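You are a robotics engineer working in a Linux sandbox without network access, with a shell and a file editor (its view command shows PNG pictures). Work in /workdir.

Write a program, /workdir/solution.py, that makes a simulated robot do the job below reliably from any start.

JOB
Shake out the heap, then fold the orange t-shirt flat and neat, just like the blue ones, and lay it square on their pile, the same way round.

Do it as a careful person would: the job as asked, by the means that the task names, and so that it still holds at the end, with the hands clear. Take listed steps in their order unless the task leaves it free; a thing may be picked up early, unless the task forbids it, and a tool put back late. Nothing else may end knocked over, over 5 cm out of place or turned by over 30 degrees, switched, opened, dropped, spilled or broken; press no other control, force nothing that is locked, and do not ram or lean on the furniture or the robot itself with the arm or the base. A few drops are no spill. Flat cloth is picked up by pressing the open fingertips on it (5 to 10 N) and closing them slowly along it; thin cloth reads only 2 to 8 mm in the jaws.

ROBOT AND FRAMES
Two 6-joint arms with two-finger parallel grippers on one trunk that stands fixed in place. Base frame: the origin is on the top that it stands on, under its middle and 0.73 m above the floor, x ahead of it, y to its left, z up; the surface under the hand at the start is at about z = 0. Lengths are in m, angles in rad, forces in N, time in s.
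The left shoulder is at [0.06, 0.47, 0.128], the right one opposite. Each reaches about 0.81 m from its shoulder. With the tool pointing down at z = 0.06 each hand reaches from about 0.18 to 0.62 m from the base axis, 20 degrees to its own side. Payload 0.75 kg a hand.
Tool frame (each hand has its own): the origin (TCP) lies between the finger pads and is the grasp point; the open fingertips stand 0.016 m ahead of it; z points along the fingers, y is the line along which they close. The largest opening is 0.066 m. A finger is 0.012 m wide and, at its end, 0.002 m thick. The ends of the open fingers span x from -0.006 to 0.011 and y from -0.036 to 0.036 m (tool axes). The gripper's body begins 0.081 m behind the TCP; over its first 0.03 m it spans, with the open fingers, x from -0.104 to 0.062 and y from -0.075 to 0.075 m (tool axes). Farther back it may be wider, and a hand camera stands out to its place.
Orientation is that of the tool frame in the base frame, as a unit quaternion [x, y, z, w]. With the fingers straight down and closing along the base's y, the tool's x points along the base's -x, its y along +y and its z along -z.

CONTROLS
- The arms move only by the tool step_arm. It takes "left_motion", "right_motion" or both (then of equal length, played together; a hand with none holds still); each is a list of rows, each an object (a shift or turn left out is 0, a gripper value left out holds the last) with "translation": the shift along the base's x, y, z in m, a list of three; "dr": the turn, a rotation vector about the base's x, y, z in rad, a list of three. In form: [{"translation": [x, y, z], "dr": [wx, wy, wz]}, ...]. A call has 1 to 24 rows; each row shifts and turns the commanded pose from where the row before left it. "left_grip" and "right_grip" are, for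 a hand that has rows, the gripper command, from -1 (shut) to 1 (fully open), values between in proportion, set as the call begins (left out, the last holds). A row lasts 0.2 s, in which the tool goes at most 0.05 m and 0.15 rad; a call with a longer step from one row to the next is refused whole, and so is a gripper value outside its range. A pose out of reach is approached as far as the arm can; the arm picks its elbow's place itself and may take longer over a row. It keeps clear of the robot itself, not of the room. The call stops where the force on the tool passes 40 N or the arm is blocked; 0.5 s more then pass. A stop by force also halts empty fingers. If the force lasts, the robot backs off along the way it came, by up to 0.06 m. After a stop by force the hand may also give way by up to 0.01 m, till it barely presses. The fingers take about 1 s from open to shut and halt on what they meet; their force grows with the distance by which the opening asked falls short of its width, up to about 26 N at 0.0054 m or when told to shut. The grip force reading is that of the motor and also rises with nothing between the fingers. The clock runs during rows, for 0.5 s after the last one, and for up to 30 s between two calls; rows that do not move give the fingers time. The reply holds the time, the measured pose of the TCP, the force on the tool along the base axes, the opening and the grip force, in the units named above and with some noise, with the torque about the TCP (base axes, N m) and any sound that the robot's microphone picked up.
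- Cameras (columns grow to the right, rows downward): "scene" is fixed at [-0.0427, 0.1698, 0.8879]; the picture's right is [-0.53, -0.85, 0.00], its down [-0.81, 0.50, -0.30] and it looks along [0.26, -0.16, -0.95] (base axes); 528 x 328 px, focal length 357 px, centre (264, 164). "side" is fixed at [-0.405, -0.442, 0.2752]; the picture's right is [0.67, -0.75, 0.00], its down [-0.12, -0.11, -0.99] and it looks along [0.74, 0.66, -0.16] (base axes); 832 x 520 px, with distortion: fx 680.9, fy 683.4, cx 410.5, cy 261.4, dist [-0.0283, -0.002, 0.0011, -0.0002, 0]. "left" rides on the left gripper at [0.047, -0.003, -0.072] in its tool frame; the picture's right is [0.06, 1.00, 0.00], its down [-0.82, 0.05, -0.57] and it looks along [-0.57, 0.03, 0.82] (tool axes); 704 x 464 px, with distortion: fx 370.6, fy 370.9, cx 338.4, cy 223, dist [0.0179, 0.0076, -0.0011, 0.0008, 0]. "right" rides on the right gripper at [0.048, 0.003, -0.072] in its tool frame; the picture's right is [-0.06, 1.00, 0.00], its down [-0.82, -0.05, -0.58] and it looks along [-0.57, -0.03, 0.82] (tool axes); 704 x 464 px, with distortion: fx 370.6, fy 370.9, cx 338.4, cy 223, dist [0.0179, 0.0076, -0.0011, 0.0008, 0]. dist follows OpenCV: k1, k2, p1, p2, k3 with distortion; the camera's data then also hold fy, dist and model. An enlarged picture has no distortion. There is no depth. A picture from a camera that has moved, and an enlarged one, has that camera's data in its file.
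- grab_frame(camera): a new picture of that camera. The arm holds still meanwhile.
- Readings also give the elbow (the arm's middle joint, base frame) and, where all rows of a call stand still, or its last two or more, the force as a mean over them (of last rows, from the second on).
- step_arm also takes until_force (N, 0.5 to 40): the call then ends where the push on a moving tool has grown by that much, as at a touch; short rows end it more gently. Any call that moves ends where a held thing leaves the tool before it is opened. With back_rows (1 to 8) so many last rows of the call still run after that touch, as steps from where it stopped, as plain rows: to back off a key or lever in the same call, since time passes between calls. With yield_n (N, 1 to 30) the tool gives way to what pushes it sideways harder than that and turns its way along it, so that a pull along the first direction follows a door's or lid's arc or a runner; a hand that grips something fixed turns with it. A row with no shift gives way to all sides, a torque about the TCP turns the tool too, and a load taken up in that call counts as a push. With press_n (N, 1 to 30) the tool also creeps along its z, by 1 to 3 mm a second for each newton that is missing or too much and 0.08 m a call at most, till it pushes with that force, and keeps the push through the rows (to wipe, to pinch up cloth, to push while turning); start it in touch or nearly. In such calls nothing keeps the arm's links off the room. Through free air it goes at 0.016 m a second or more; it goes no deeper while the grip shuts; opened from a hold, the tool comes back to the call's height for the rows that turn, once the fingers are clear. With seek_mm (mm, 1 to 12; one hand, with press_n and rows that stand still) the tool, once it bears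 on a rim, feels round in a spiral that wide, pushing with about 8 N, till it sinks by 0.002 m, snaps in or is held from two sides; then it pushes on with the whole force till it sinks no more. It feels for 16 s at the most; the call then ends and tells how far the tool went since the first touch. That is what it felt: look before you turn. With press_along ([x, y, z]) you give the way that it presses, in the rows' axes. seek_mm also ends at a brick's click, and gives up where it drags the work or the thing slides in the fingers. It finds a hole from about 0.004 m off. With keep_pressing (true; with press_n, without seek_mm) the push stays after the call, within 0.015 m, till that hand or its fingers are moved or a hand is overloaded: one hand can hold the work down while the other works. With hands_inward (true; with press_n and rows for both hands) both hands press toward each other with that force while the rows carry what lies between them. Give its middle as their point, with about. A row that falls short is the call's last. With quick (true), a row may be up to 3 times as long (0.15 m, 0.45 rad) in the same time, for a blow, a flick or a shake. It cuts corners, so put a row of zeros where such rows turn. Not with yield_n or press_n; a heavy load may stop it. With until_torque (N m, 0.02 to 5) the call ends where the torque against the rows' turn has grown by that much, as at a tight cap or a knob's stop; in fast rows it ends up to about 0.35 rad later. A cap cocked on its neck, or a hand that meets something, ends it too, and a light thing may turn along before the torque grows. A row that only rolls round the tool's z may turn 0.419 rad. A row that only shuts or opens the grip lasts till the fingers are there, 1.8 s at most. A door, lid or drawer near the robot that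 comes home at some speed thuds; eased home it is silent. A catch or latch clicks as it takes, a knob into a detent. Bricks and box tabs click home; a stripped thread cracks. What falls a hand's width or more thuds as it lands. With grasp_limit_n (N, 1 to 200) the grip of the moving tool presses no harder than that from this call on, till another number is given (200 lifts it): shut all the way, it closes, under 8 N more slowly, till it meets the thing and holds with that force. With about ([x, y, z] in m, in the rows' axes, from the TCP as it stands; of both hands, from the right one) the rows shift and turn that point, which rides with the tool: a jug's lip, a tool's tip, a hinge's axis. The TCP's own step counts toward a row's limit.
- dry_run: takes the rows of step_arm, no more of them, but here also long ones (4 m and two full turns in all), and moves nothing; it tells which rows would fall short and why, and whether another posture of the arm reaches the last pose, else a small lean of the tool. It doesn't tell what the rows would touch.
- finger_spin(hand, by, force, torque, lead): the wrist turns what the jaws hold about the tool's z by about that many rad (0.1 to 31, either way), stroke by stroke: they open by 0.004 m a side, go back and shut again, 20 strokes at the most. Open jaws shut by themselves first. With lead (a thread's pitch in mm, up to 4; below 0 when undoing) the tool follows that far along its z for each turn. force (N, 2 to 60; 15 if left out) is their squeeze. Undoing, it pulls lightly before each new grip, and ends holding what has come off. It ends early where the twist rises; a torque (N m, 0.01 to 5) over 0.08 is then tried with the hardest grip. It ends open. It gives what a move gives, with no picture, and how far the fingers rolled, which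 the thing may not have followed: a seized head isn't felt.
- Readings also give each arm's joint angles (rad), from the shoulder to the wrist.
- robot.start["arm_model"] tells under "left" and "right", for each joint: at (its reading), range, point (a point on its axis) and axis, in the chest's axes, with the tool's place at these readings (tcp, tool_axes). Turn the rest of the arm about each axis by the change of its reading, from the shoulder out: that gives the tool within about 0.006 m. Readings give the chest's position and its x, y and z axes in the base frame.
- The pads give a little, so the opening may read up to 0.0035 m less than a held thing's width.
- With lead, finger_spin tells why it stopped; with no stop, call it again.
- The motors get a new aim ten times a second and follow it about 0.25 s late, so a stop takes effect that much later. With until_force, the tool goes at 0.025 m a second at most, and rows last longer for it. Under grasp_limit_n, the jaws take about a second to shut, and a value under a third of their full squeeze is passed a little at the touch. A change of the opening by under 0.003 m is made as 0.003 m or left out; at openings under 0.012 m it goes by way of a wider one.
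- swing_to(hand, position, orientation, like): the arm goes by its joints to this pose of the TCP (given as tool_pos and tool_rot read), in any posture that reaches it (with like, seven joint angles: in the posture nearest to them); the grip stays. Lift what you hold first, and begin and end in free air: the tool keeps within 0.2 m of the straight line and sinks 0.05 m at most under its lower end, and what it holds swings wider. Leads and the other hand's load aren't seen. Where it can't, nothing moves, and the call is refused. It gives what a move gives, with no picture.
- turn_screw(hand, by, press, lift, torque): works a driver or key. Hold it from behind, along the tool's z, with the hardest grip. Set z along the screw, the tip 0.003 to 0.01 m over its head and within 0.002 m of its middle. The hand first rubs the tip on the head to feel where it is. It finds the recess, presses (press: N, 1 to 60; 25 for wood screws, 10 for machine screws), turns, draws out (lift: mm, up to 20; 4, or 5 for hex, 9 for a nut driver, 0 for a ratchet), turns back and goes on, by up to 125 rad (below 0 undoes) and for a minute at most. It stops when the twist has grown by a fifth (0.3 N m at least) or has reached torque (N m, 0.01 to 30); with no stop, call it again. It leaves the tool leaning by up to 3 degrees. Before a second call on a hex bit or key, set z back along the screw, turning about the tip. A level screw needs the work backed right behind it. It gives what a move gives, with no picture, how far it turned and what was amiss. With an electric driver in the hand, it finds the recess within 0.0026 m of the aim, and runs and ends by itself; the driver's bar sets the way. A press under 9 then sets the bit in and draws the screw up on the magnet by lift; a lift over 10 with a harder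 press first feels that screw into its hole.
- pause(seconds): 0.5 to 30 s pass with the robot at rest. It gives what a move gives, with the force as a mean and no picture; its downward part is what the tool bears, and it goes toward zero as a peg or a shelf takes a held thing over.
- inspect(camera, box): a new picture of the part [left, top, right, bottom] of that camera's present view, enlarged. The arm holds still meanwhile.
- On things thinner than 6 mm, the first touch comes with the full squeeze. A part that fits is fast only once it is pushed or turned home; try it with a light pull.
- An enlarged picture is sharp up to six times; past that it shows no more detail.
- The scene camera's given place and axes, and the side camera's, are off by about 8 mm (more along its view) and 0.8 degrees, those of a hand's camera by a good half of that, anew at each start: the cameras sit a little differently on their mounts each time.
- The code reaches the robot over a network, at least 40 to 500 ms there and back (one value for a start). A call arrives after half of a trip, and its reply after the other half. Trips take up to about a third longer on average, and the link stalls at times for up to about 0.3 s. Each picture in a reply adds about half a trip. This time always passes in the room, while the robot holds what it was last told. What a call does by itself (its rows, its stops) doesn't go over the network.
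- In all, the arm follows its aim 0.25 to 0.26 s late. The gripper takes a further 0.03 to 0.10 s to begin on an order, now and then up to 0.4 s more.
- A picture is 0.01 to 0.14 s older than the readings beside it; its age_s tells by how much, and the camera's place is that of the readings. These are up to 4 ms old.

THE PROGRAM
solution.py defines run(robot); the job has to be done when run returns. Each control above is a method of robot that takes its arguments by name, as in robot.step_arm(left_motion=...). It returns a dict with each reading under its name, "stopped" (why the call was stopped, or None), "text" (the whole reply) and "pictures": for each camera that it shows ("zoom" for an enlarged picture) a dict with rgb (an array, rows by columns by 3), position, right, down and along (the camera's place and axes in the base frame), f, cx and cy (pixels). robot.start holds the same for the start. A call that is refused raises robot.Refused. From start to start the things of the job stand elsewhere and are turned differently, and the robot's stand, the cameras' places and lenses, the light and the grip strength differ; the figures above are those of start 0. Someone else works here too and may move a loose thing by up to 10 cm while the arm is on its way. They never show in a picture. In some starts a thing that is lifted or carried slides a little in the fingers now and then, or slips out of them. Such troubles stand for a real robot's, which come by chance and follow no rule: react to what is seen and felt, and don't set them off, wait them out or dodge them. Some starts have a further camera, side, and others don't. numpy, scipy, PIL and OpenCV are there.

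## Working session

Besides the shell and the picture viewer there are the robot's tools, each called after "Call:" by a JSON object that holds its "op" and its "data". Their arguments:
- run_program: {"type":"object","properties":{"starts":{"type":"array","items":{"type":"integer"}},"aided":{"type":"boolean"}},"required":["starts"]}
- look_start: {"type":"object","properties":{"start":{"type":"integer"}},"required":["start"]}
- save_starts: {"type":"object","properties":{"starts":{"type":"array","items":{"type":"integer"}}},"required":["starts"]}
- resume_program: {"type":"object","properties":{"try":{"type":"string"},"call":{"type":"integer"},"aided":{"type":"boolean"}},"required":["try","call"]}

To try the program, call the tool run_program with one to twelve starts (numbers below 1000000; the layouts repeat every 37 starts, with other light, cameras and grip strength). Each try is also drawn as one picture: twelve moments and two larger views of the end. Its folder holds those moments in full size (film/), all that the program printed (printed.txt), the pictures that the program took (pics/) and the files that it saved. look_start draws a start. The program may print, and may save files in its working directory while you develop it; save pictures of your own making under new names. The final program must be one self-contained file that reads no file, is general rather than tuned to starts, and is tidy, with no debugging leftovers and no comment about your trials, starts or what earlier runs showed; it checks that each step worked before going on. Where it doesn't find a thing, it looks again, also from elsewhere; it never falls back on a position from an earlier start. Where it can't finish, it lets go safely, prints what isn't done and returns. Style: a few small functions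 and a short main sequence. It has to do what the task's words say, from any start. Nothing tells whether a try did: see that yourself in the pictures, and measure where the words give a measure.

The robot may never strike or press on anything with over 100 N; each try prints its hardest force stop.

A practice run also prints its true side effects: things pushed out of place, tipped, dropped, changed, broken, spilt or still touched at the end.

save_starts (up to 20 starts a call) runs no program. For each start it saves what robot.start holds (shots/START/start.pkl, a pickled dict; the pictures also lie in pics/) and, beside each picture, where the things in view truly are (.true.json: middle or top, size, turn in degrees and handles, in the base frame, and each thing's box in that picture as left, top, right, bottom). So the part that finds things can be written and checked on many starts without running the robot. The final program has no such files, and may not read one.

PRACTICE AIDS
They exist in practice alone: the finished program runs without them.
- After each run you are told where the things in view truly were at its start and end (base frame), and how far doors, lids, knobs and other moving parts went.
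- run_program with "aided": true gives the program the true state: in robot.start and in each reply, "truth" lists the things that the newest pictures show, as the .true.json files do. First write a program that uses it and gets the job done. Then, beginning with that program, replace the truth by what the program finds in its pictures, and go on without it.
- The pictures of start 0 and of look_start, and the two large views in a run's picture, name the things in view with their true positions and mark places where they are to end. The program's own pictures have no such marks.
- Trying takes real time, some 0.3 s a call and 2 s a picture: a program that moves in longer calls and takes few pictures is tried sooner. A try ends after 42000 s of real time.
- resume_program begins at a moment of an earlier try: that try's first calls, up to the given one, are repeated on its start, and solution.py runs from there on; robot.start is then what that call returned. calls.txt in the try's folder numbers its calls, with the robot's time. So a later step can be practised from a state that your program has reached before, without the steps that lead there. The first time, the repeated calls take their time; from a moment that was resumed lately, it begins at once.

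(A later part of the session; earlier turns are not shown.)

```bash
cd /workdir; sed -n 800,1200p dev/job.py; cat dev/hook.py; cat dev/build
```

```text
            put_down(arms)
            continue
        site, flat = lay_to_fold(arms, table, site, tolerance)
        if not flat:
            put_down(arms)
            continue
        fold_side(arms, table, site, -1, HALF_WIDTH)
        strip = fold_far_side(arms, table, site, tolerance)
        if strip:
            return strip
    raise Setback("the shirt would not lie flat")


def slide(arms, hand, site, goal, b=0.0, z=0.0):
    """Press the open fingers on the shirt's middle line, b from the site's middle, and slide it to the goal."""
    turn, xy = goal.angle - site.angle, site.point(0, b)
    spots = {hand: (xy, direction(xy - SHOULDER[hand][:2]) - turn / 2)}
    arms.hover(spots, FULL_GAP, z)
    arms.touch(spots, z + 0.004)
    height, yaw = arms.aim[hand][2:4]
    arms.press({hand: [arms.pose(hand, goal.point(0, b), height, yaw + turn)]}, step=0.02)
    arms.let_go([hand], FULL_GAP)


def squared(cloth, site):
    """The site, turned little from the given one, of the rectangle round the cloth, and that rectangle's size."""
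    points = GRID[cloth]
    site = min((site._replace(angle=site.angle + turn) for turn in np.arange(-0.78, 0.79, 0.01)),
               key=lambda s: np.ptp(np.percentile(s.local(points[::3]), (1, 99), axis=0), axis=0).prod())
    low, high = np.percentile(site.local(points), (0, 100), axis=0)
    return site._replace(middle=site.point(*(low + high) / 2)), high - low + CELL


def corner(cloth, site, side, end, inside):
    """The spot, in the site's axes, that lies so far inside one side and one end of the cloth."""
    a, b = (site.local(GRID[cloth]) * (side, end)).T
    line = np.percentile(a[abs(np.percentile(b, 97) - 0.03 - b) < 0.015], 98) + 0.004 - inside[0]
    return np.array([line, np.percentile(b[abs(line - a) < 0.008], 99) + 0.002 - inside[1]]) * (side, end)


def edge_grip(hand, across, inward, pitch):
    """The tilt of a hand on an edge that runs along across from the right hand: inward along it, and by pitch to its left."""
    return turned(np.array([-SIDE[hand] * inward, pitch]), across)


def fold_in_half(arms, table, site):
    """Slide the hem to where both hands reach it, draw the shirt back by it, and lay it on the shoulders."""
    far, near = site.hem_hand, OTHER[site.hem_hand]
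    goal = Site((0.21, -0.135 * SIDE[far]) - arms.offset[near], 0.0, far)
    slide(arms, near, site, goal, -0.13)
    cloth, _ = table.look()
    site, size = squared(cloth, goal)
    note("strip", site.middle.round(3), round(site.angle, 3), size.round(3), "fill", round(area(cloth) / size.prod(), 2))
    require(0.19 < size[0] < 0.24 and size[1] > 0.45, "the sides are not folded in neatly")
    across, sides, inward = site.angle + np.pi * (far == "right"), {near: -1, far: 1}, {near: 0.1, far: 0.45}
    holds = {h: corner(cloth, site, side, 1, (0.024, 0.018)) for h, side in sides.items()}
    spots = {h: (site.point(*q), site.angle, edge_grip(h, across, inward[h], -0.12)) for h, q in holds.items()}
    require(arms.take(spots, cloth, 0.045, 0.0015), "the hem could not be picked up")
    starts = np.array([site.local(arms.tip(h)[:2]) for h in sides])

    def lead(way):
        paths = {h: [arms.pose(h, site.point(*q[i]), z, site.angle, edge_grip(h, across, inward[h], pitch)) for q, z, pitch in way]
                 for i, h in enumerate(sides)}
        arms.carry(paths, step=0.045)
        arms.settle({h: path[-1] for h, path in paths.items()})
    lead([(starts + (0, 0.03), 0.04, 0), (starts + (0, 0.18), 0.06, -0.2)])
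    starts += (0, 0.18)
    shoulder = corner(table.look()[0], site, 1, -1, (0.028, 0.058))
    way = shoulder - holds[far] - (0, 0.18)
    note("way", way.round(3))
    way = np.clip(way, (-0.05, -0.44), (0.05, -0.33))
    ends = starts[1] + way + turned(starts - starts[1], direction(way) + np.pi / 2)
    lead([(starts + part * (ends - starts), z, pitch) for part, z, pitch in ((0.2, 0.15, 0), (0.5, 0.17, 0.2), (0.78, 0.135, 0.5), (0.95, 0.07, 0.6), (1, 0.022, 0.6))])
    arms.let_go(brush=site.point(0, -0.035) - site.middle)
    return site


def side_grip(hand, middle, across, turn, dip, grip=(0, 0)):
    """The pose of a hand that has one side of the folded shirt between its fingers, the shirt turned over by turn.

    The fingertips are at grip (outward, toward the fold) from middle."""
    inward, to_fold = at(-SIDE[hand] * heading(across), 0), at(np.cos(turn) * heading(across + np.pi / 2), -np.sin(turn))
    tip, (c, s) = middle - grip[0] * inward + grip[1] * to_fold, heading(SKEW[hand])
    ahead = c * inward + s * to_fold
    tilt = np.array(within_reach(tip - SHOULDER[hand], None, (np.arccos(-ahead[2]) - dip) * heading(direction(ahead)))[1:])
    yaw = direction(tilted(-tilt).apply(SIDE[hand] * (c * to_fold - s * inward)))
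    return np.array([*tip, np.unwrap([across + SIDE[hand] * (np.pi / 2 - turn), yaw])[1], *tilt])


def clamp_sides(arms, across, level_first):
    """Lift the sides on the lower fingers and close on them; True if both hands hold all layers.

    Level jaws do not shift the layers against each other, but steep ones on the table cannot lose them."""
    low = {h: arms.measured(h)[:2] for h in HANDS}
    if not level_first:
        arms.shut()
    arms.go({h: [side_grip(h, at(low[h], 0.036), across, 0, STEEP),
                 side_grip(h, at(low[h] + 0.015 * heading(across + np.pi / 2), 0.087), across, 0, LEVEL)] for h in HANDS}, step=0.012)
    look(arms)
    arms.shut()
    if all(arms.holds(h, 0.0045) for h in HANDS):
        with suppress(Setback):
            arms.tauten()
        look(arms)
        arms.go({h: [side_grip(h, at(arms.aim[h], 0.035), across, 0, STEEP)] for h in HANDS})
    return all(arms.holds(h, 0.0045) for h in HANDS)


def drop_from(arms, hand, cloth, view, site, planned):
    """The length of the folded shirt from the fingertip that lies on it to its fold."""
    tip, ahead = arms.tip(hand)[:2], heading(direction(arms.aim[hand][4:]))
    finger = GRID[grown(grown(cloth, 0.03), -0.034) & ~cloth & view.any(2) & (norm(GRID - tip, axis=2) < 0.045)]
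    if len(finger) < 10:
        return planned
    seen = site.local(finger[np.argsort(finger @ ahead)[-10:]].mean(0))
    a, b = site.local(GRID[cloth]).T
    fold = np.percentile(b[np.argsort(abs(a - 0.7 * seen[0]))[:1500]], 99) + CELL
    note("finger", hand, seen.round(3), site.local(tip).round(3), round(fold, 3), "drop", round(fold - seen[1], 3), round(planned, 3))
    return np.clip(fold - seen[1], planned - 0.03, planned + 0.03)


def take_shoulders(arms, table, site):
    """Slip a finger under each side of the folded shirt, just short of its hem. Returns each hand's drop."""
    for attempt in range(3):
        cloth, _ = table.look()
        site, size = squared(cloth, site)
        note("packet", site.middle.round(3), round(site.angle, 3), size.round(3), "fill", round(area(cloth) / size.prod(), 2))
        require(all(abs(size - (0.218, 0.255)) < 0.03), "the shirt is not folded to the size of the others")
        across, spots = site.angle % np.pi, {}
        b = np.clip(2 * size[1] - 0.45, 0.06, 0.09) - size[1] / 2
        row = GRID[cloth & (abs(site.local(GRID)[..., 1] - b) < 0.01)]
        for h in HANDS:
            edge = row[np.argmax(SIDE[h] * row @ heading(across))]
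            xy = site.point(site.local(edge)[0], b) + SIDE[h] * 0.012 * heading(across)
            _, _, _, yaw, *tilt = side_grip(h, at(xy, 0.02), across, 0, STEEP)
            spots[h] = xy, yaw, tilt
        arms.slip_under(spots, {h: -SIDE[h] * 0.058 * heading(across) for h in HANDS})
        if clamp_sides(arms, across, attempt == 0):
            cloth, view = table.look()
            return {h: drop_from(arms, h, cloth, view, site, size[1] / 2 - b) for h in HANDS}
        arms.go({h: [side_grip(h, at(arms.aim[h], 0.04), across, 0, STEEP)] for h in HANDS})
        for h in sorted(HANDS, key=arms.holds):
            arms.slip_out(h, 0.04)
    raise Setback("the folded shirt could not be picked up")


def turn_collar_away(arms, table, site, pile):
    """Slide the folded shirt round to where each hand gets at one side, the left one clear of the pile."""
    middles = np.linspace((0.245, -0.04), (0.19, -0.18), 15)
    middle = middles[np.argmin(np.maximum(pile.local(middles + (0.14, 0.23))[:, 0], -0.16))]
    hand = OTHER[site.hem_hand]
    goal = Site(middle - arms.offset[hand], 1.78 - np.pi * (site.hem_hand == "right"), site.hem_hand)
    for _ in range(3):
        site, _ = squared(table.look()[0], site)
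        if abs(site.angle - goal.angle) < 0.14:
            break
        slide(arms, hand, site, goal)
        site = goal
    return site


def lay_on_pile(arms, table, site, pile):
    """Lift the shirt by its shoulders, which turns its front up, and draw it onto the pile, the fold first."""
    drops = take_shoulders(arms, table, turn_collar_away(arms, table, site, pile))
    arms.offset = {h: np.zeros(2) for h in HANDS}
    drop, uneven = (drops["left"] + drops["right"]) / 2, np.arcsin((drops["right"] - drops["left"]) / norm(arms.apart()))
    held, across = (arms.tip("left") + arms.tip("right"))[:2] / 2, direction(arms.apart()) - uneven
    grips = {h: (norm(arms.apart()) / 2 - 0.002) * heading(SIDE[h] * uneven) for h in HANDS}
    note("span", round(norm(arms.apart()), 3), round(drop, 3), round(uneven, 2))
    look(arms)

    def both(x, y, z, *turns):
        arm = side_grip("right", (x, y, z), *turns, LEVEL, grips["right"])[:3] - SHOULDER["right"]
        middle = (x, y, z) - at(arm, 0) * max(0, 1 - FARTHEST / norm(arm))
        return [side_grip(h, middle, *turns, LEVEL, grips[h]) for h in HANDS]

    def lead(way):
        paths = dict(zip(HANDS, zip(*(both(*w) for w in way))))
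        for rest in (0, -1, -1):  # a stretched arm may cut a move short
            with suppress(Setback):
                arms.carry({h: path[rest:] for h, path in paths.items()}, step=0.04)
                return {h: path[-1] for h, path in paths.items()}
            require(all(map(arms.holds, HANDS)), "the folded shirt slipped from the fingers")
        raise Setback("the arms did not get to the pile")

    def rising(b, z, angle, turn):
        return [*held + b * heading(across + np.pi / 2), z, angle, turn]

    def landing(ahead, up, turn):
        return [*pile.point(0, 0.12 + (ahead - 1) * drop), PILE_TOP + up * drop, pile.angle, turn]
    lead([rising(0.01, 0.13, across, 0.6), rising(0.03, 0.2, min(across, 1.7), 1.25), rising(0, 0.1 + drop, 1.45, 1.7)])
    look(arms)
    arms.settle(lead(np.linspace(rising(0, 0.1 + drop, 1.45, 1.7), landing(1.1, 1.2, 1.9), 5)[1:]))
    arms.settle(lead([landing(1.08, 0.95, 2), landing(0.6, 0.7, 2.4), landing(0.2, 0.45, 2.9), landing(0, 0.22, np.pi)]))
    look(arms)
    arms.slip_out("right", PILE_TOP + 0.06)
    *middle, angle, turn = landing(0, 0.22, np.pi)
    end = side_grip("left", middle, angle, turn, LEVEL, grips["left"])
    if norm(end[:2] - arms.tip("left")[:2]) > 0.01:  # the right hand did not reach all the way
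        arms.carry({"left": [moved(end, (0, 0, 0.01))]}, step=0.01)
        arms.settle({"left": end})
    look(arms)
    arms.slip_out("left", PILE_TOP + 0.056)


def survey(arms, xy, z):
    """The left hand's view from above xy, as a map of the plane at height z."""
    yaw = direction(xy - SHOULDER["left"][:2]) + WRIST_ROLL  # rolled over and leaning out, its camera looks straight down
    pose = arms.pose("left", xy - arms.offset["left"] + 0.04 * heading(yaw), 0.42, yaw, -0.76 * heading(yaw))
    arms.go({"left": 2 * [pose]}, FULL_GAP, 0.1)
    return top_view(arms.robot.grab_frame(camera="left")["pictures"]["left"], z)


def bulk(patch, like):
    """The site and size of a folded shirt, leaving aside what sticks out."""
    site, _ = squared(patch, like)
    low, high = np.percentile(site.local(GRID[patch]), (4, 96), axis=0)
    return site._replace(middle=site.point(*(low + high) / 2)), (high - low) / 0.92


def pile_from_above(arms):
    """The site of the top blue shirt in the left hand's view, the fold taking the place of the hem."""
    for angle in (-0.5, 0.1, -1.1):
        xy = SHOULDER["left"][:2] + 0.53 * heading(angle)
        for _ in range(4):
            view = survey(arms, xy, PILE_TOP - 0.005)
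            top = largest(blue(view))
            if area(top) < 0.008:
                break
            seen, size = bulk(top, Site(xy, 0.0, "right"))
            note("blue", seen.middle.round(3), size.round(3))
            if norm(seen.middle - xy) < 0.015 and 0.03 < area(top) < 0.07:
                seams = ndimage.gaussian_gradient_magnitude(np.log(channels(view)[2] + 1), 1.5)
                ways = [seen._replace(angle=seen.angle + turn * np.pi / 2) for turn in (-1, 0, 1, 2)]
                note("collar", [round(100 * seams[norm(GRID - way.point(0, -0.055), axis=2) < 0.03].mean(), 2) for way in ways])
                return max(ways, key=lambda way: seams[norm(GRID - way.point(0, -0.055), axis=2) < 0.03].mean())
            xy = seen.middle
    raise Setback("the blue pile was not found")


def find_pile(arms):
    """The pile's site as it is seen from above, and as measured from close by."""
    kept, arms.offset["left"] = arms.offset["left"], np.zeros(2)
    seen = pile = pile_from_above(arms)
    top = filled(np.array([pile.point(*q) for q in np.vstack([FOLDED, FOLDED[::-1] * (-1, 1)])]))
    corners = []
    for q, turn, z in (FOLDED[3], -0.8, 0.1), (FOLDED[3], -0.8, 0.055), (FOLDED[1], 0.3, 0.055):
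        xy, yaw = pile.point(*q), pile.angle + turn
        arms.go({"left": [arms.pose("left", xy - (0.02 + 0.5 * z) * heading(yaw), PILE_TOP + up, yaw) for up in (0.13, z)]}, step=0.07)
        arms.sight("left", xy, top, blue, PILE_TOP - 0.005)
        corners.append(xy + arms.offset["left"])
    arms.go({"left": [arms.shifted("left", (0, 0, 0.06)), arms.parked("left")]}, step=0.09)
    arms.offset["left"] = kept
    pile = pile._replace(angle=pile.angle + direction((pile.local(corners[1]) - pile.local(corners[2]))[::-1]) - direction((FOLDED[3] - FOLDED[1])[::-1]))
    pile = pile._replace(middle=pile.middle + corners[1] - pile.point(*FOLDED[3]))
    note("pile", pile.middle.round(3), round(np.degrees(pile.angle), 1), "seen", seen.middle.round(3), round(seen.angle, 3))
    return seen, pile


def square_up(arms, seen, pile):
    """Slide the shirt square onto the pile, and make sure from above that it lies neatly."""
    for slides_left in (2, 1, 0):
        view = survey(arms, seen.middle, PILE_TOP + 0.015)
        arms.go({"left": [arms.parked("left")]}, step=0.1)
        cloth = grown(grown(largest(orange(view)), 0.06), -0.06)  # with the print, which may show pale
        require(area(cloth) > 0.03, "the shirt does not cover the pile")
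        site, size = bulk(cloth, seen)
        shift, turn = site.middle - seen.middle, site.angle - seen.angle
        sticks_out = np.max(abs(site.local(GRID[cloth])) - size / 2)
        note("result", seen.local(site.middle).round(3), round(turn, 3), size.round(3), "out", round(sticks_out, 3), "fill", round(area(cloth) / size.prod(), 2), "blue", round(area(largest(blue(view))), 4), shows_print(view, cloth))
        look(arms)
        if not slides_left or norm(shift) + 0.12 * abs(turn) < SQUARE:
            break
        slide(arms, "left", Site(pile.middle + shift, pile.angle + turn, "right"), pile, z=PILE_TOP + 0.006)
    require(shows_print(view, cloth) and sticks_out < 0.018 and area(cloth) > 0.9 * size.prod() and all(abs(size - PILE_SIZE) < 0.022),
            "the shirt on the pile is not neat")
    require(all(abs(seen.local(site.middle)) + abs(size - PILE_SIZE) / 2 + 0.05 * abs(turn) < 0.023) and area(largest(blue(view))) < 0.009,
            "the shirt is not square on the pile")


SQUARE = 0.012


def look(arms): pass


def start_over(arms):
    """Bring what the hands still hold to the middle of the table, and let go."""
    for holding in (False, True):
        hands = [h for h in HANDS if arms.holds(h) == holding]
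        with suppress(Setback):
            if hands and holding:
                arms.go({h: [arms.shifted(h, (0, 0, max(0, 0.3 - arms.aim[h][2])))] + [arms.pose(h, (0.22, 0.1 * SIDE[h]), z) for z in (0.4, 0.12)] for h in hands})
        with suppress(Setback):
            if hands:
                arms.let_go(hands)


def run(robot):
    arms, table = Arms(robot), None
    with suppress(Setback):
        arms.go({h: [arms.pose(h, (0.3, 0.52 * SIDE[h]), 0.24)] for h in HANDS})
    for _ in range(15):
        try:
            table = table or Table(arms)
            site = fold_in_half(arms, table, spread_and_fold_sides(arms, table))
            seen, pile = find_pile(arms)
            lay_on_pile(arms, table, site, pile)
            square_up(arms, seen, pile)
            return print("Done: the orange shirt lies folded on the pile.")
        except (Setback, robot.Refused) as setback:
            print("Setback:", setback)
            note("SETBACK", setback)
            start_over(arms)
        if arms.now["time_s"] > 1600:
            break
    print("Not done: the orange shirt does not lie neatly folded on the pile.")


# ---- development wrapper
import traceback
_run=run
def run(robot):
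    global note,look,take_side,pile_from_above,slide,square_up,SQUARE
    robot=Spy(robot,limit=WALL); note=robot.note
    look=lambda a:[robot.grab_frame(camera=c) for c in("side","scene") if c in robot.start["pictures"]]
    ts,pa,sl,sq=take_side,pile_from_above,slide,square_up; SQUARE=0; redo=[]
    def take_side(*a):
        if time.time()-robot.t0>WALL-2300 and not redo: raise TimeoutError
        return ts(*a)
    def pile_from_above(arms):
        s=pa(arms); b=robot.__dict__.get('blue')
        if b and abs(np.radians(b[1])-s.angle)>0.6: note('WRONG COLLAR'); s=s._replace(angle=s.angle%(np.pi/2))
        return s
    def slide(*a,**k):
        global SQUARE
        if k.get('z'): SQUARE=0.008
        return sl(*a,**k)
    def square_up(*a):
        redo.append(1); sq(*a); note('ACCEPTED')
        require(time.time()-robot.t0>WALL-1000,'trying the redo')
    try: _run(robot); look(None)
    except Exception: note('EXC',traceback.format_exc()[-400:])
#!/bin/bash
cd /workdir; (cat dev/job.py; echo; tail -n +2 dev/spy.py; echo "WALL=$1"; cat dev/hook.py) > solution.py
```

```bash
cd /workdir; ls runs | tail -15; ls runs/044_start89; ls runs/044_start89/film; cat dev/spy.py; cat dev/keep; cat dev/at.py; cat dev/judge.py; nproc; free -g; df -h /workdir
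```

```text
043_start49
043_start5
043_start59
044_start100
044_start104
044_start107
044_start110
044_start74
044_start79
044_start83
044_start84
044_start87
044_start89
044_start93
044_start95
calls.txt
film
film.png
log.txt
pics
printed.txt
solution.py
00_0s.png
01_34s.png
02_99s.png
03_143s.png
04_205s.png
05_316s.png
06_331s.png
07_403s.png
08_455s.png
09_494s.png
10_575s.png
11_578s.png
"""Development wrapper: logs each call to log.txt instead of printing."""
import time, json, numpy as np
class Spy:
    def __init__(s, robot, limit=1e9):
        s.limit=limit
        s.r=robot; s.start=robot.start; s.Refused=robot.Refused; s.f=open('log.txt','w',buffering=1); s.n=0; s.t0=time.time(); s.truth=None; s.last=robot.start
        s.see(robot.start)
    def see(s,r):
        for t in r.get('truth') or []:
            if 'orange' in t['name']:
                s.truth=t; s.note('   TRUTH',json.dumps({k:t[k] for k in t if k not in('name','box')}))
            if 'blue' in t['name'] and t['centre'][2]>0.035 and (t['centre'],t['yaw'])!=s.__dict__.get('blue'):
                s.blue=t['centre'],t['yaw']; s.note('   BLUE',json.dumps(s.blue))
    def note(s,*a): print(*a,file=s.f)
    def __getattr__(s,name):
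        fn=getattr(s.r,name)
        def w(**k):
            if time.time()-s.t0>s.limit and name=='step_arm': raise TimeoutError
            r=fn(**k); s.n+=1
            d={a:(len(b) if a.endswith('motion') else (round(b,2) if isinstance(b,float) else b)) for a,b in k.items() if a!='press_along'}
            m=f"{s.n} {name} {' '.join(f'{a}={b}' for a,b in d.items())} w={time.time()-s.t0:.0f}".replace('_motion','')
            if 'left_tool_pos' in r:
                s.last=r; m+=f" t={r['time_s']}"
                for h in ('left','right'):
                    if h+'_motion' in k: m+=f" {h[0].upper()}{r[h+'_tool_pos']} F{r[h+'_ft_force']} q={r[h+'_joint angles'][6]:.1f} n={r[h+'_gripper_force']:.0f} g={r[h+'_finger_gap']}"
                x=[l for l in r['text'].split('\n') if not l.startswith(('left_','right_','chest','time_s','stops so')) and 'joints allow' not in l]
                if x: m+=' !! '+' | '.join(x)[:260]
            s.note(m); s.see(r); return r
        return w
#!/bin/bash
# keep RUN: copy a run's scene and hand pictures to a place that survives
cd /workdir; for d in runs/$1*; do k=keep/$(basename $d); mkdir -p $k; cp -n $d/pics/* $k/ 2>/dev/null; done; du -sh keep
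"""at.py cols W half RUN:call,call ... : crops round the true shirt of the pictures taken in these calls"""
import sys,json,re; sys.path.insert(0,'/workdir/dev')
from viz import *
def pictures(r):
    out={};n={};t=None;last=None
    for l in open(f'/workdir/runs/{r}/log.txt'):
        if 'TRUTH' in l:
            t=json.loads(l.split('TRUTH')[1])['centre']
            if last: out[last][1]=t
        m=re.match(r'(\d+) grab_frame camera=(\w+)',l)
        if m:
            n[m[2]]=n.get(m[2],0)+1; fs=sorted(glob.glob(f'/workdir/keep/{r}/*_{m[2]}.png')); last=int(m[1]); out[last]=[fs[min(n[m[2]],len(fs)-1)],t,m[2]]
    return out
if __name__=='__main__':
    cols,W,half=int(sys.argv[1]),int(sys.argv[2]),float(sys.argv[3]); ims=[];L=[]
    for a in sys.argv[4:]:
        r,calls=a.split(':'); r=r.replace('_','_start'); P=pictures(r)
        for i in map(int,calls.split(',')):
            f,c,_=P[i]; p=load(f); c=np.array(c); u,v=project(p,c); s=half*p['f']/np.linalg.norm(c-p['position']); k=W/2/s
            ims.append(cv2.warpAffine(p['rgb'][:,:,::-1].copy(),np.array([[k,0,W/2-k*u],[0,k,W*0.4-k*v]]),(W,int(W*.8)),flags=cv2.INTER_CUBIC)); L.append(f"{r.split('start')[1]}#{i}")
    sheet(ims,cols,'/workdir/pics/m0.png',labels=L)
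"""judge.py 'GLOB': the orange shirt's last true rectangle against the top blue one's (cm)"""
import sys,json,glob; sys.path.insert(0,'/workdir/dev')
from job import *
P=json.load(open('/workdir/dev/piles.json'))
for r in sorted(sum([glob.glob('/workdir/runs/'+g) for g in sys.argv[1].split(',')],[])):
    n=int(r.split('start')[1])%37; x,y,yaw=P[str(n)]; pile=Site(np.array([x,y]),yaw,'right'); lines=open(r+'/log.txt').readlines()
    T=[json.loads(l.split('TRUTH')[1]) for l in lines if 'TRUTH' in l]; B=[json.loads(l.split('BLUE')[1]) for l in lines if 'BLUE' in l]
    if not T or norm(np.array(T[-1]['centre'][:2])-(x,y))>0.12: continue
    def edges(t):
        c=100*pile.local(np.array(t['corners'])[:,:2]); e=c[1]-c[0]; turn=(np.degrees(np.arctan2(-e[1],e[0]))+45)%90-45
        a=np.sort(c[:,0]); b=np.sort(c[:,1]); return np.array([a[:2].mean(),a[2:].mean(),b[:2].mean(),b[2:].mean()]),turn
    e,turn=edges(T[-1]); k=100*pile.local(np.array(T[-1]['neck'][:2]))
    s='%-14s near %5.1f far %5.1f collar %5.1f fold %5.1f turn %5.1f size %4.1f x %4.1f neck (%4.1f,%5.1f) top %.3f'%(r.split('/')[-1],*e,turn,e[1]-e[0],e[3]-e[2],k[0]-e[:2].mean(),k[1],T[-1]['top_z'])
    if B: s+=' | blue moved (%.1f,%.1f) %.0f'%(*100*(pile.local(np.array(B[-1][0][:2]))-pile.local(np.array(B[0][0][:2]))),B[-1][1]-B[0][1])
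    print(s)
2
               total        used        free      shared  buff/cache   available
Mem:               3           0           3           0           0           3
Swap:              0           0           0
Filesystem      Size  Used Avail Use% Mounted on
/dev/vda        252G  5.3G   76G   7% /
```

```bash
cd /workdir; for d in runs/044_*; do echo "== $d"; grep -E '^(hold|laid|fit.*far|SETB|strip|packet|finger|span 0.1|result|EXC|ACC|WRONG|pile)' $d/log.txt | cut -c1-170; done
```

```text
== runs/044_start100
hold False 0.399
hold True 0.348
laid [0.203, -0.036, 0.021, 3.221, 0.996] 1.34 s 0.15 flaw 2.93 astray 0.03 print False apart 0.348
hold True 0.348
laid [0.223, -0.025, 0.154, 3.033, 1.02] 1.21 s 0.25 flaw 2.42 astray 0.023 print False apart 0.348
hold False 0.349
SETBACK stopped in row 4 (left hand): the held thing left the tool; the commanded pose is now the measured one
EXC ~~~~~~~~~~~~~~~~~~^^^^^^^^^^^^^
== runs/044_start104
hold False 0.395
hold False 0.388
hold True 0.336
laid [0.171, 0.016, 2.795, -0.081, 1.016] 0.41 s 0.15 flaw 0.82 astray 0.068 print False apart 0.348
fit [0.173, 0.018, 2.759, 0.058, 0.103] 0.43 area 0.135 flaw 0.85 far 0.24
strip [0.2   0.134] -0.07 [0.218 0.483] fill 0.9
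pile [0.491 0.184] 31.6 seen [0.484 0.182] 0.55
packet [ 0.221 -0.119] -1.252 [0.216 0.258] fill 0.89
packet [ 0.221 -0.118] -1.252 [0.217 0.257] fill 0.89
packet [ 0.228 -0.122] -1.142 [0.221 0.253] fill 0.89
SETBACK the folded shirt could not be picked up
EXC ~~~~~~~~~~~~~~~~~~^^^^^^^^^^^^^
== runs/044_start107
hold True 0.341
laid [0.188, 0.018, 2.919, 0.095, 1.035] 0.72 s 0.15 flaw 1.44 astray 0.025 print False apart 0.345
hold True 0.345
laid [0.189, 0.011, 2.891, 0.01, 0.989] 0.57 s 0.25 flaw 1.14 astray 0.025 print False apart 0.346
hold False 0.393
hold True 0.357
laid [0.198, -0.006, 2.882, -0.066, 1.001] 1.09 s 0.15 flaw 2.18 astray 0.02 print False apart 0.344
hold False 0.366
hold True 0.311
laid [0.143, -0.003, 3.073, -0.031, 1.0] 1.86 s 0.15 flaw 3.72 astray 0.099 print False apart 0.33
EXC ~~~~~~~~~~~~~~~~~~^^^^^^^^^^^^^
== runs/044_start110
hold True 0.326
laid [0.156, -0.031, 0.121, 3.091, 0.946] 0.36 s 0.15 flaw 0.71 astray 0.064 print False apart 0.344
fit [0.156, -0.031, 0.122, 3.155, 0.1] 0.44 area 0.138 flaw 0.88 far 0.16
strip [ 0.167 -0.118] -0.03 [0.255 0.484] fill 0.77
SETBACK the sides are not folded in neatly
hold False 0.368
hold False 0.401
hold True 0.36
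laid [0.206, -0.012, 0.149, 3.173, 1.015] 0.59 s 0.15 flaw 1.18 astray 0.007 print False apart 0.349
EXC ~~~~~~~~~~~~~~~~~~^^^^^^^^^^^^^
== runs/044_start74
hold False 0.374
hold True 0.306
laid [0.193, -0.022, 0.148, 3.175, 1.009] 0.43 s 0.15 flaw 0.86 astray 0.033 print False apart 0.332
fit [0.193, -0.018, 0.138, 3.151, 0.104] 0.28 area 0.132 flaw 0.57 far 0.48
strip [ 0.183 -0.113] 0.06 [0.204 0.485] fill 0.89
pile [0.489 0.157] 60.9 seen [0.486 0.155] 0.981
packet [ 0.18  -0.186] 1.74 [0.208 0.252] fill 0.9
packet [ 0.178 -0.188] 1.73 [0.206 0.256] fill 0.89
finger left [ 0.076 -0.04 ] [ 0.081 -0.049] 0.134 drop 0.174 0.194
finger right [-0.072 -0.038] [-0.064 -0.049] 0.109 drop 0.148 0.194
span 0.14 0.169 -0.07
result [-0.015  0.001] 0.01 [0.199 0.229] out 0.009 fill 1.0 blue 0.0018 True
result [-0.016  0.001] 0.01 [0.199 0.229] out 0.009 fill 1.0 blue 0.002 True
result [-0.016  0.001] 0.01 [0.198 0.229] out 0.009 fill 1.0 blue 0.0018 True
ACCEPTED
== runs/044_start79
hold False 0.34
hold True 0.336
laid [0.175, -0.008, 2.726, 0.128, 0.993] 0.92 s 0.15 flaw 1.83 astray 0.061 print False apart 0.345
hold False 0.358
SETBACK the cloth slipped from the fingers
EXC ~~~~~~~~~~~~~~~~~~^^^^^^^^^^^^^
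== runs/044_start83
hold False 0.392
hold True 0.359
laid [0.17, -0.055, 0.07, 2.868, 0.983] 0.96 s 0.15 flaw 1.93 astray 0.063 print False apart 0.344
hold True 0.344
laid [0.177, -0.057, 0.005, 3.026, 0.965] 1.01 s 0.25 flaw 2.02 astray 0.062 print False apart 0.344
hold False 0.377
EXC ~~~~~~~~~~~~~~~~~~^^^^^^^^^^^^^
== runs/044_start84
hold False 0.381
hold False 0.344
hold False 0.341
hold True 0.314
laid [0.21, -0.015, 0.132, 3.051, 0.987] 0.35 s 0.15 flaw 1.01 astray 0.015 print False apart 0.337
fit [0.215, -0.016, 0.142, 3.142, 0.11] 0.26 area 0.138 flaw 0.93 far 0.1
SETBACK stopped in row 4 (right hand): the held thing left the tool; the commanded pose is now the measured one
EXC ~~~~~~~~~~~~~~~~~~^^^^^^^^^^^^^
== runs/044_start87
hold False 0.315
hold False 0.389
hold True 0.354
laid [0.188, 0.009, 2.75, 0.063, 1.021] 0.96 s 0.15 flaw 1.93 astray 0.041 print False apart 0.354
hold False 0.378
hold True 0.341
laid [0.161, 0.032, 2.71, 0.124, 0.974] 1.32 s 0.15 flaw 2.64 astray 0.083 print False apart 0.357
hold False 0.359
EXC ~~~~~~~~~~~~~~~~~~^^^^^^^^^^^^^
== runs/044_start89
hold False 0.379
hold True 0.329
laid [0.206, -0.003, 0.222, 2.901, 1.016] 0.08 s 0.15 flaw 0.17 astray 0.01 print False apart 0.341
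fit [0.205, -0.002, 0.213, 3.137, 0.104] 0.11 area 0.141 flaw 0.23 far 0.12
strip [ 0.219 -0.113] 0.05 [0.205 0.491] fill 0.9
pile [0.564 0.244] 53.8 seen [0.585 0.258] 0.951
packet [ 0.247 -0.061] 1.69 [0.211 0.257] fill 0.89
packet [ 0.248 -0.061] 1.7 [0.212 0.259] fill 0.89
finger left [ 0.092 -0.073] [ 0.093 -0.039] 0.106 drop 0.178 0.191
finger right [-0.073 -0.054] [-0.069 -0.04 ] 0.1 drop 0.154 0.191
span 0.154 0.17 -0.11
result [0.026 0.016] -0.04 [0.214 0.232] out 0.013 fill 1.0 blue 0.004 True
result [0.02 0.01] 0.01 [0.211 0.235] out 0.011 fill 1.0 blue 0.0022 True
result [0.017 0.008] 0.02 [0.211 0.235] out 0.01 fill 1.0 blue 0.0008 True
ACCEPTED
SETBACK trying the redo
hold True 0.346
laid [0.407, -0.013, 0.673, 2.839, 0.939] 0.92 s 0.15 flaw 4.8 astray 0.306 print True apart 0.343
hold True 0.355
laid [0.2, 0.012, 2.871, 0.012, 0.962] 0.21 s 0.15 flaw 0.64 astray 0.019 print False apart 0.343
EXC    self.now = self.robot.step_arm(**{h + "_motion": r for h, r in rows.items()}, **grips, **options)
== runs/044_start93
hold True 0.35
laid [0.165, 0.002, 0.39, 3.129, 1.004] 0.53 s 0.15 flaw 1.05 astray 0.072 print True apart 0.347
hold True 0.357
laid [0.21, -0.004, 0.193, 3.145, 0.994] 0.68 s 0.15 flaw 1.36 astray 0.015 print False apart 0.347
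hold True 0.347
laid [0.214, -0.008, 0.184, 2.875, 0.997] 0.13 s 0.25 flaw 0.26 astray 0.02 print False apart 0.346
fit [0.217, -0.01, 0.207, 3.238, 0.085] 0.26 area 0.127 flaw 1.53 far 0.23
hold False 0.378
hold True 0.325
laid [0.201, -0.021, 0.178, 3.122, 0.99] 1.18 s 0.15 flaw 2.37 astray 0.022 print False apart 0.344
hold True 0.344
laid [0.217, -0.007, 0.286, 3.063, 1.028] 1.03 s 0.25 flaw 2.06 astray 0.032 print False apart 0.346
EXC ~~~~~~~~~~~~~~~~~~^^^^^^^^^^^^^
== runs/044_start95
hold False 0.36
hold True 0.349
laid [0.184, 0.022, 0.098, 3.183, 1.018] 0.42 s 0.15 flaw 1.07 astray 0.06 print False apart 0.345
fit [0.185, 0.028, 0.104, 3.082, 0.102] 0.56 area 0.133 flaw 1.16 far 0.22
strip [ 0.205 -0.137] 0.02 [0.214 0.487] fill 0.86
pile [0.559 0.249] 28.8 seen [0.552 0.218] 0.51
packet [ 0.252 -0.045] 1.7 [0.218 0.256] fill 0.88
packet [ 0.257 -0.042] 1.66 [0.227 0.256] fill 0.86
finger left [ 0.085 -0.044] [ 0.091 -0.053] 0.124 drop 0.168 0.194
finger right [-0.085 -0.039] [-0.079 -0.044] 0.112 drop 0.151 0.194
span 0.156 0.166 -0.02
result [-0.012  0.013] -0.08 [0.212 0.233] out 0.013 fill 1.0 blue 0.0004 True
result [-0.011  0.013] -0.09 [0.214 0.232] out 0.013 fill 1.01 blue 0.0003 True
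result [-0.011  0.012] -0.08 [0.214 0.232] out 0.013 fill 1.01 blue 0.0003 True
ACCEPTED
```

```bash
cd /workdir; grep TRUTH runs/044_start74/log.txt | tail -1; cat runs/044_start74/printed.txt | tail -20; python3 dev/judge.py '04*,03*'; tail -60 runs/044_start74/log.txt | grep -v TRUTH | cut -c1-220
```

```text
   TRUTH {"centre": [0.494, 0.144, 0.069], "corners": [[0.371, 0.1, 0.054], [0.53, 0.009, 0.073], [0.625, 0.182, 0.075], [0.42, 0.268, 0.073]], "top_z": 0.098, "own_corners": [[0.381, 0.161, 0.061], [0.495, 0.221, 0.078], [0.486, 0.098, 0.064], [0.492, 0.179, 0.063]], "lies_open": 0.25, "neck": [0.395, 0.22, 0.06]}
Done: the orange shirt lies folded on the pile.
030_start0     near -10.7 far   9.9 collar  -9.9 fold  11.8 turn  -7.3 size 20.6 x 21.7 neck (-11.7, -0.8) top 0.110
031_start4     near  -7.7 far   7.0 collar  -9.4 fold  11.3 turn   2.8 size 14.7 x 20.7 neck ( 1.9,-10.1) top 0.118
031_start6     near  -7.6 far   3.4 collar  -8.8 fold  23.2 turn  26.4 size 10.9 x 31.9 neck (-0.5,  1.5) top 0.118
031_start9     near  -4.9 far   7.6 collar -10.2 fold  12.8 turn  24.7 size 12.6 x 23.0 neck (-0.0, -0.2) top 0.143
032_start4     near -11.5 far   7.0 collar -10.7 fold   8.6 turn  -6.8 size 18.5 x 19.3 neck (-7.5,  1.3) top 0.121
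033_start4     near -11.0 far   8.5 collar  -7.4 fold  11.3 turn  -1.1 size 19.5 x 18.7 neck (-0.3, -4.5) top 0.104
036_start4     near -12.4 far   6.7 collar -10.8 fold  10.5 turn  -0.7 size 19.1 x 21.4 neck (-0.6,-11.0) top 0.092
037_start4     near -11.0 far   8.2 collar  -9.6 fold  11.1 turn -10.3 size 19.2 x 20.7 neck ( 1.3, -9.9) top 0.092
039_start23    near  -8.7 far  10.2 collar -12.2 fold  10.6 turn  -0.2 size 18.9 x 22.8 neck ( 0.3, -8.9) top 0.100
041_start10    near  -9.5 far   9.0 collar  -8.8 fold  10.6 turn  11.2 size 18.5 x 19.4 neck (-1.9, -8.5) top 0.098
041_start15    near -10.5 far   9.8 collar  -9.8 fold  10.1 turn  -8.4 size 20.3 x 19.9 neck ( 5.0, -9.4) top 0.092
041_start18    near  -8.3 far  11.2 collar -11.0 fold   8.6 turn  -8.8 size 19.4 x 19.6 neck ( 1.7,-10.1) top 0.102
041_start2     near -10.1 far  12.0 collar -12.1 fold   6.7 turn  -5.5 size 22.0 x 18.8 neck ( 1.7,-12.7) top 0.099
041_start20    near  -7.1 far  10.7 collar  -6.6 fold   7.6 turn  18.5 size 17.8 x 14.2 neck (-1.1,  1.1) top 0.145
041_start3     near -10.6 far   9.2 collar  -9.1 fold  11.6 turn  12.2 size 19.8 x 20.7 neck (-0.5, -8.0) top 0.096
041_start7     near -11.7 far   8.1 collar -10.9 fold   7.8 turn   5.4 size 19.8 x 18.7 neck ( 1.7,-10.4) top 0.096
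042_start1     near  -8.9 far  10.1 collar -11.4 fold  10.0 turn   1.7 size 19.0 x 21.4 neck (-2.4,-10.8) top 0.092 | blue moved (0.0,0.0) 0
042_start10    near  -8.8 far   8.6 collar  -8.1 fold  10.6 turn  14.2 size 17.4 x 18.7 neck (-3.1, -6.8) top 0.115 | blue moved (2.1,-2.2) 5
042_start11    near  -8.1 far   8.4 collar  -8.5 fold  11.4 turn   5.5 size 16.5 x 19.9 neck ( 0.8, -6.2) top 0.103 | blue moved (1.3,-1.0) 0
042_start16    near -10.7 far   7.2 collar -13.7 fold   7.5 turn  -5.9 size 17.9 x 21.3 neck (-2.1,-12.5) top 0.101 | blue moved (0.0,0.0) 0
042_start26    near -12.2 far   3.5 collar  -9.5 fold   8.6 turn  24.2 size 15.7 x 18.1 neck (-2.5, -5.7) top 0.113 | blue moved (-5.9,-1.8) 9
042_start4     near  -9.7 far   9.8 collar  -8.6 fold  12.6 turn -10.9 size 19.5 x 21.3 neck ( 1.3, -6.5) top 0.094 | blue moved (-0.1,0.1) 1
042_start5     near  -7.3 far  12.3 collar -10.9 fold   9.5 turn   7.2 size 19.6 x 20.4 neck (-1.1,-10.7) top 0.102 | blue moved (3.8,-2.9) 1
043_start11    near  -9.3 far  11.3 collar  -8.6 fold  12.6 turn   5.1 size 20.7 x 21.1 neck (-2.4, -9.2) top 0.097 | blue moved (0.0,0.0) 0
043_start3     near  -9.2 far  10.2 collar  -9.0 fold  12.4 turn  10.6 size 19.4 x 21.5 neck (-1.8, -9.3) top 0.092 | blue moved (0.0,0.0) 0
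043_start43    near -10.0 far   8.4 collar  -7.1 fold  13.9 turn  -4.0 size 18.4 x 21.0 neck (-0.8, -6.4) top 0.097 | blue moved (0.0,0.0) 0
043_start49    near  -6.0 far  12.7 collar -11.9 fold   9.8 turn   5.7 size 18.8 x 21.7 neck (-1.5,-12.2) top 0.091 | blue moved (-1.2,-0.4) -7
043_start59    near -10.3 far   9.1 collar -11.6 fold   9.7 turn   4.2 size 19.4 x 21.3 neck (-3.7,-12.4) top 0.094 | blue moved (-2.1,-1.5) 14
044_start74    near -11.1 far   7.3 collar  -9.7 fold  10.5 turn  -1.8 size 18.4 x 20.2 neck ( 2.8,-11.5) top 0.098 | blue moved (0.0,0.1) 0
044_start95    near -11.2 far   8.6 collar  -9.1 fold  11.5 turn  -5.4 size 19.8 x 20.5 neck ( 4.5, -9.7) top 0.098 | blue moved (0.0,0.0) 0
191 step_arm left=10 left_grip=1.0 quick=True w=4071 t=324.7 L[0.4587, 0.1897, 0.4352] F[-11.8, 6.9, -14.2] q=2.8 n=0 g=0.066
192 grab_frame camera=left w=4072
193 step_arm left=9 quick=True w=4074 t=327.4 L[0.2932, 0.4123, 0.2017] F[8.3, -3.7, 3.9] q=0.0 n=0 g=0.066
result [-0.015  0.001] 0.01 [0.199 0.229] out 0.009 fill 1.0 blue 0.0018 True
194 grab_frame camera=side w=4075
195 grab_frame camera=scene w=4075
196 step_arm left=6 left_grip=1.0 quick=True w=4077 t=329.6 L[0.4814, 0.1394, 0.1591] F[-11.9, 9.2, -3.9] q=0.0 n=0 g=0.066
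197 step_arm left=1 w=4081 t=330.6 L[0.4805, 0.1396, 0.11] F[4.3, -2.0, 0.0] q=0.0 n=0 g=0.066
198 step_arm left=7 press_n=6 w=4108 t=332.7 L[0.4815, 0.1395, 0.0797] F[6.4, -3.5, 11.4] q=0.0 n=0 g=0.0658
199 step_arm left=1 press_n=6 w=4119 t=333.5 L[0.4826, 0.1422, 0.0796] F[10.4, -14.9, 10.1] q=-0.0 n=0 g=0.066
200 step_arm left=9 left_grip=1.0 quick=True w=4140 t=336.0 L[0.2937, 0.4211, 0.2056] F[8.0, -2.1, 1.4] q=-0.0 n=0 g=0.066
201 step_arm left=10 left_grip=1.0 quick=True w=4142 t=338.6 L[0.459, 0.2011, 0.4366] F[-11.5, 5.7, -13.6] q=2.7 n=0 g=0.066
202 grab_frame camera=left w=4143
203 step_arm left=9 quick=True w=4145 t=341.2 L[0.2894, 0.4168, 0.2012] F[8.6, -2.2, 3.2] q=0.0 n=0 g=0.066
result [-0.016  0.001] 0.01 [0.199 0.229] out 0.009 fill 1.0 blue 0.002 True
204 grab_frame camera=side w=4145
205 grab_frame camera=scene w=4146
206 step_arm left=6 left_grip=1.0 quick=True w=4147 t=343.4 L[0.4765, 0.1452, 0.1532] F[-8.6, 5.8, -2.0] q=0.0 n=0 g=0.066
207 step_arm left=1 w=4148 t=344.2 L[0.4784, 0.1434, 0.1191] F[2.0, -1.4, 3.8] q=0.0 n=0 g=0.066
208 step_arm left=7 press_n=6 w=4163 t=346.3 L[0.4785, 0.1429, 0.0794] F[-7.1, 5.6, 8.4] q=-0.0 n=0 g=0.0659
   BLUE [[0.493, 0.158, 0.043], 62.0]
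209 step_arm left=1 press_n=6 w=4172 t=347.1 L[0.4794, 0.144, 0.079] F[9.2, -12.9, 15.3] q=-0.0 n=0 g=0.066
210 step_arm left=9 left_grip=1.0 quick=True w=4191 t=349.6 L[0.2885, 0.4138, 0.195] F[6.6, -2.2, 1.3] q=0.0 n=0 g=0.066
211 step_arm left=10 left_grip=1.0 quick=True w=4193 t=352.4 L[0.4558, 0.1981, 0.4303] F[-4.2, 3.2, -2.9] q=2.7 n=0 g=0.066
212 grab_frame camera=left w=4193
213 step_arm left=9 quick=True w=4195 t=354.9 L[0.2865, 0.4193, 0.1986] F[8.5, -2.3, 3.0] q=-0.0 n=0 g=0.066
result [-0.016  0.001] 0.01 [0.198 0.229] out 0.009 fill 1.0 blue 0.0018 True
214 grab_frame camera=side w=4196
215 grab_frame camera=scene w=4196
ACCEPTED
216 grab_frame camera=side w=4197
217 grab_frame camera=scene w=4198
```

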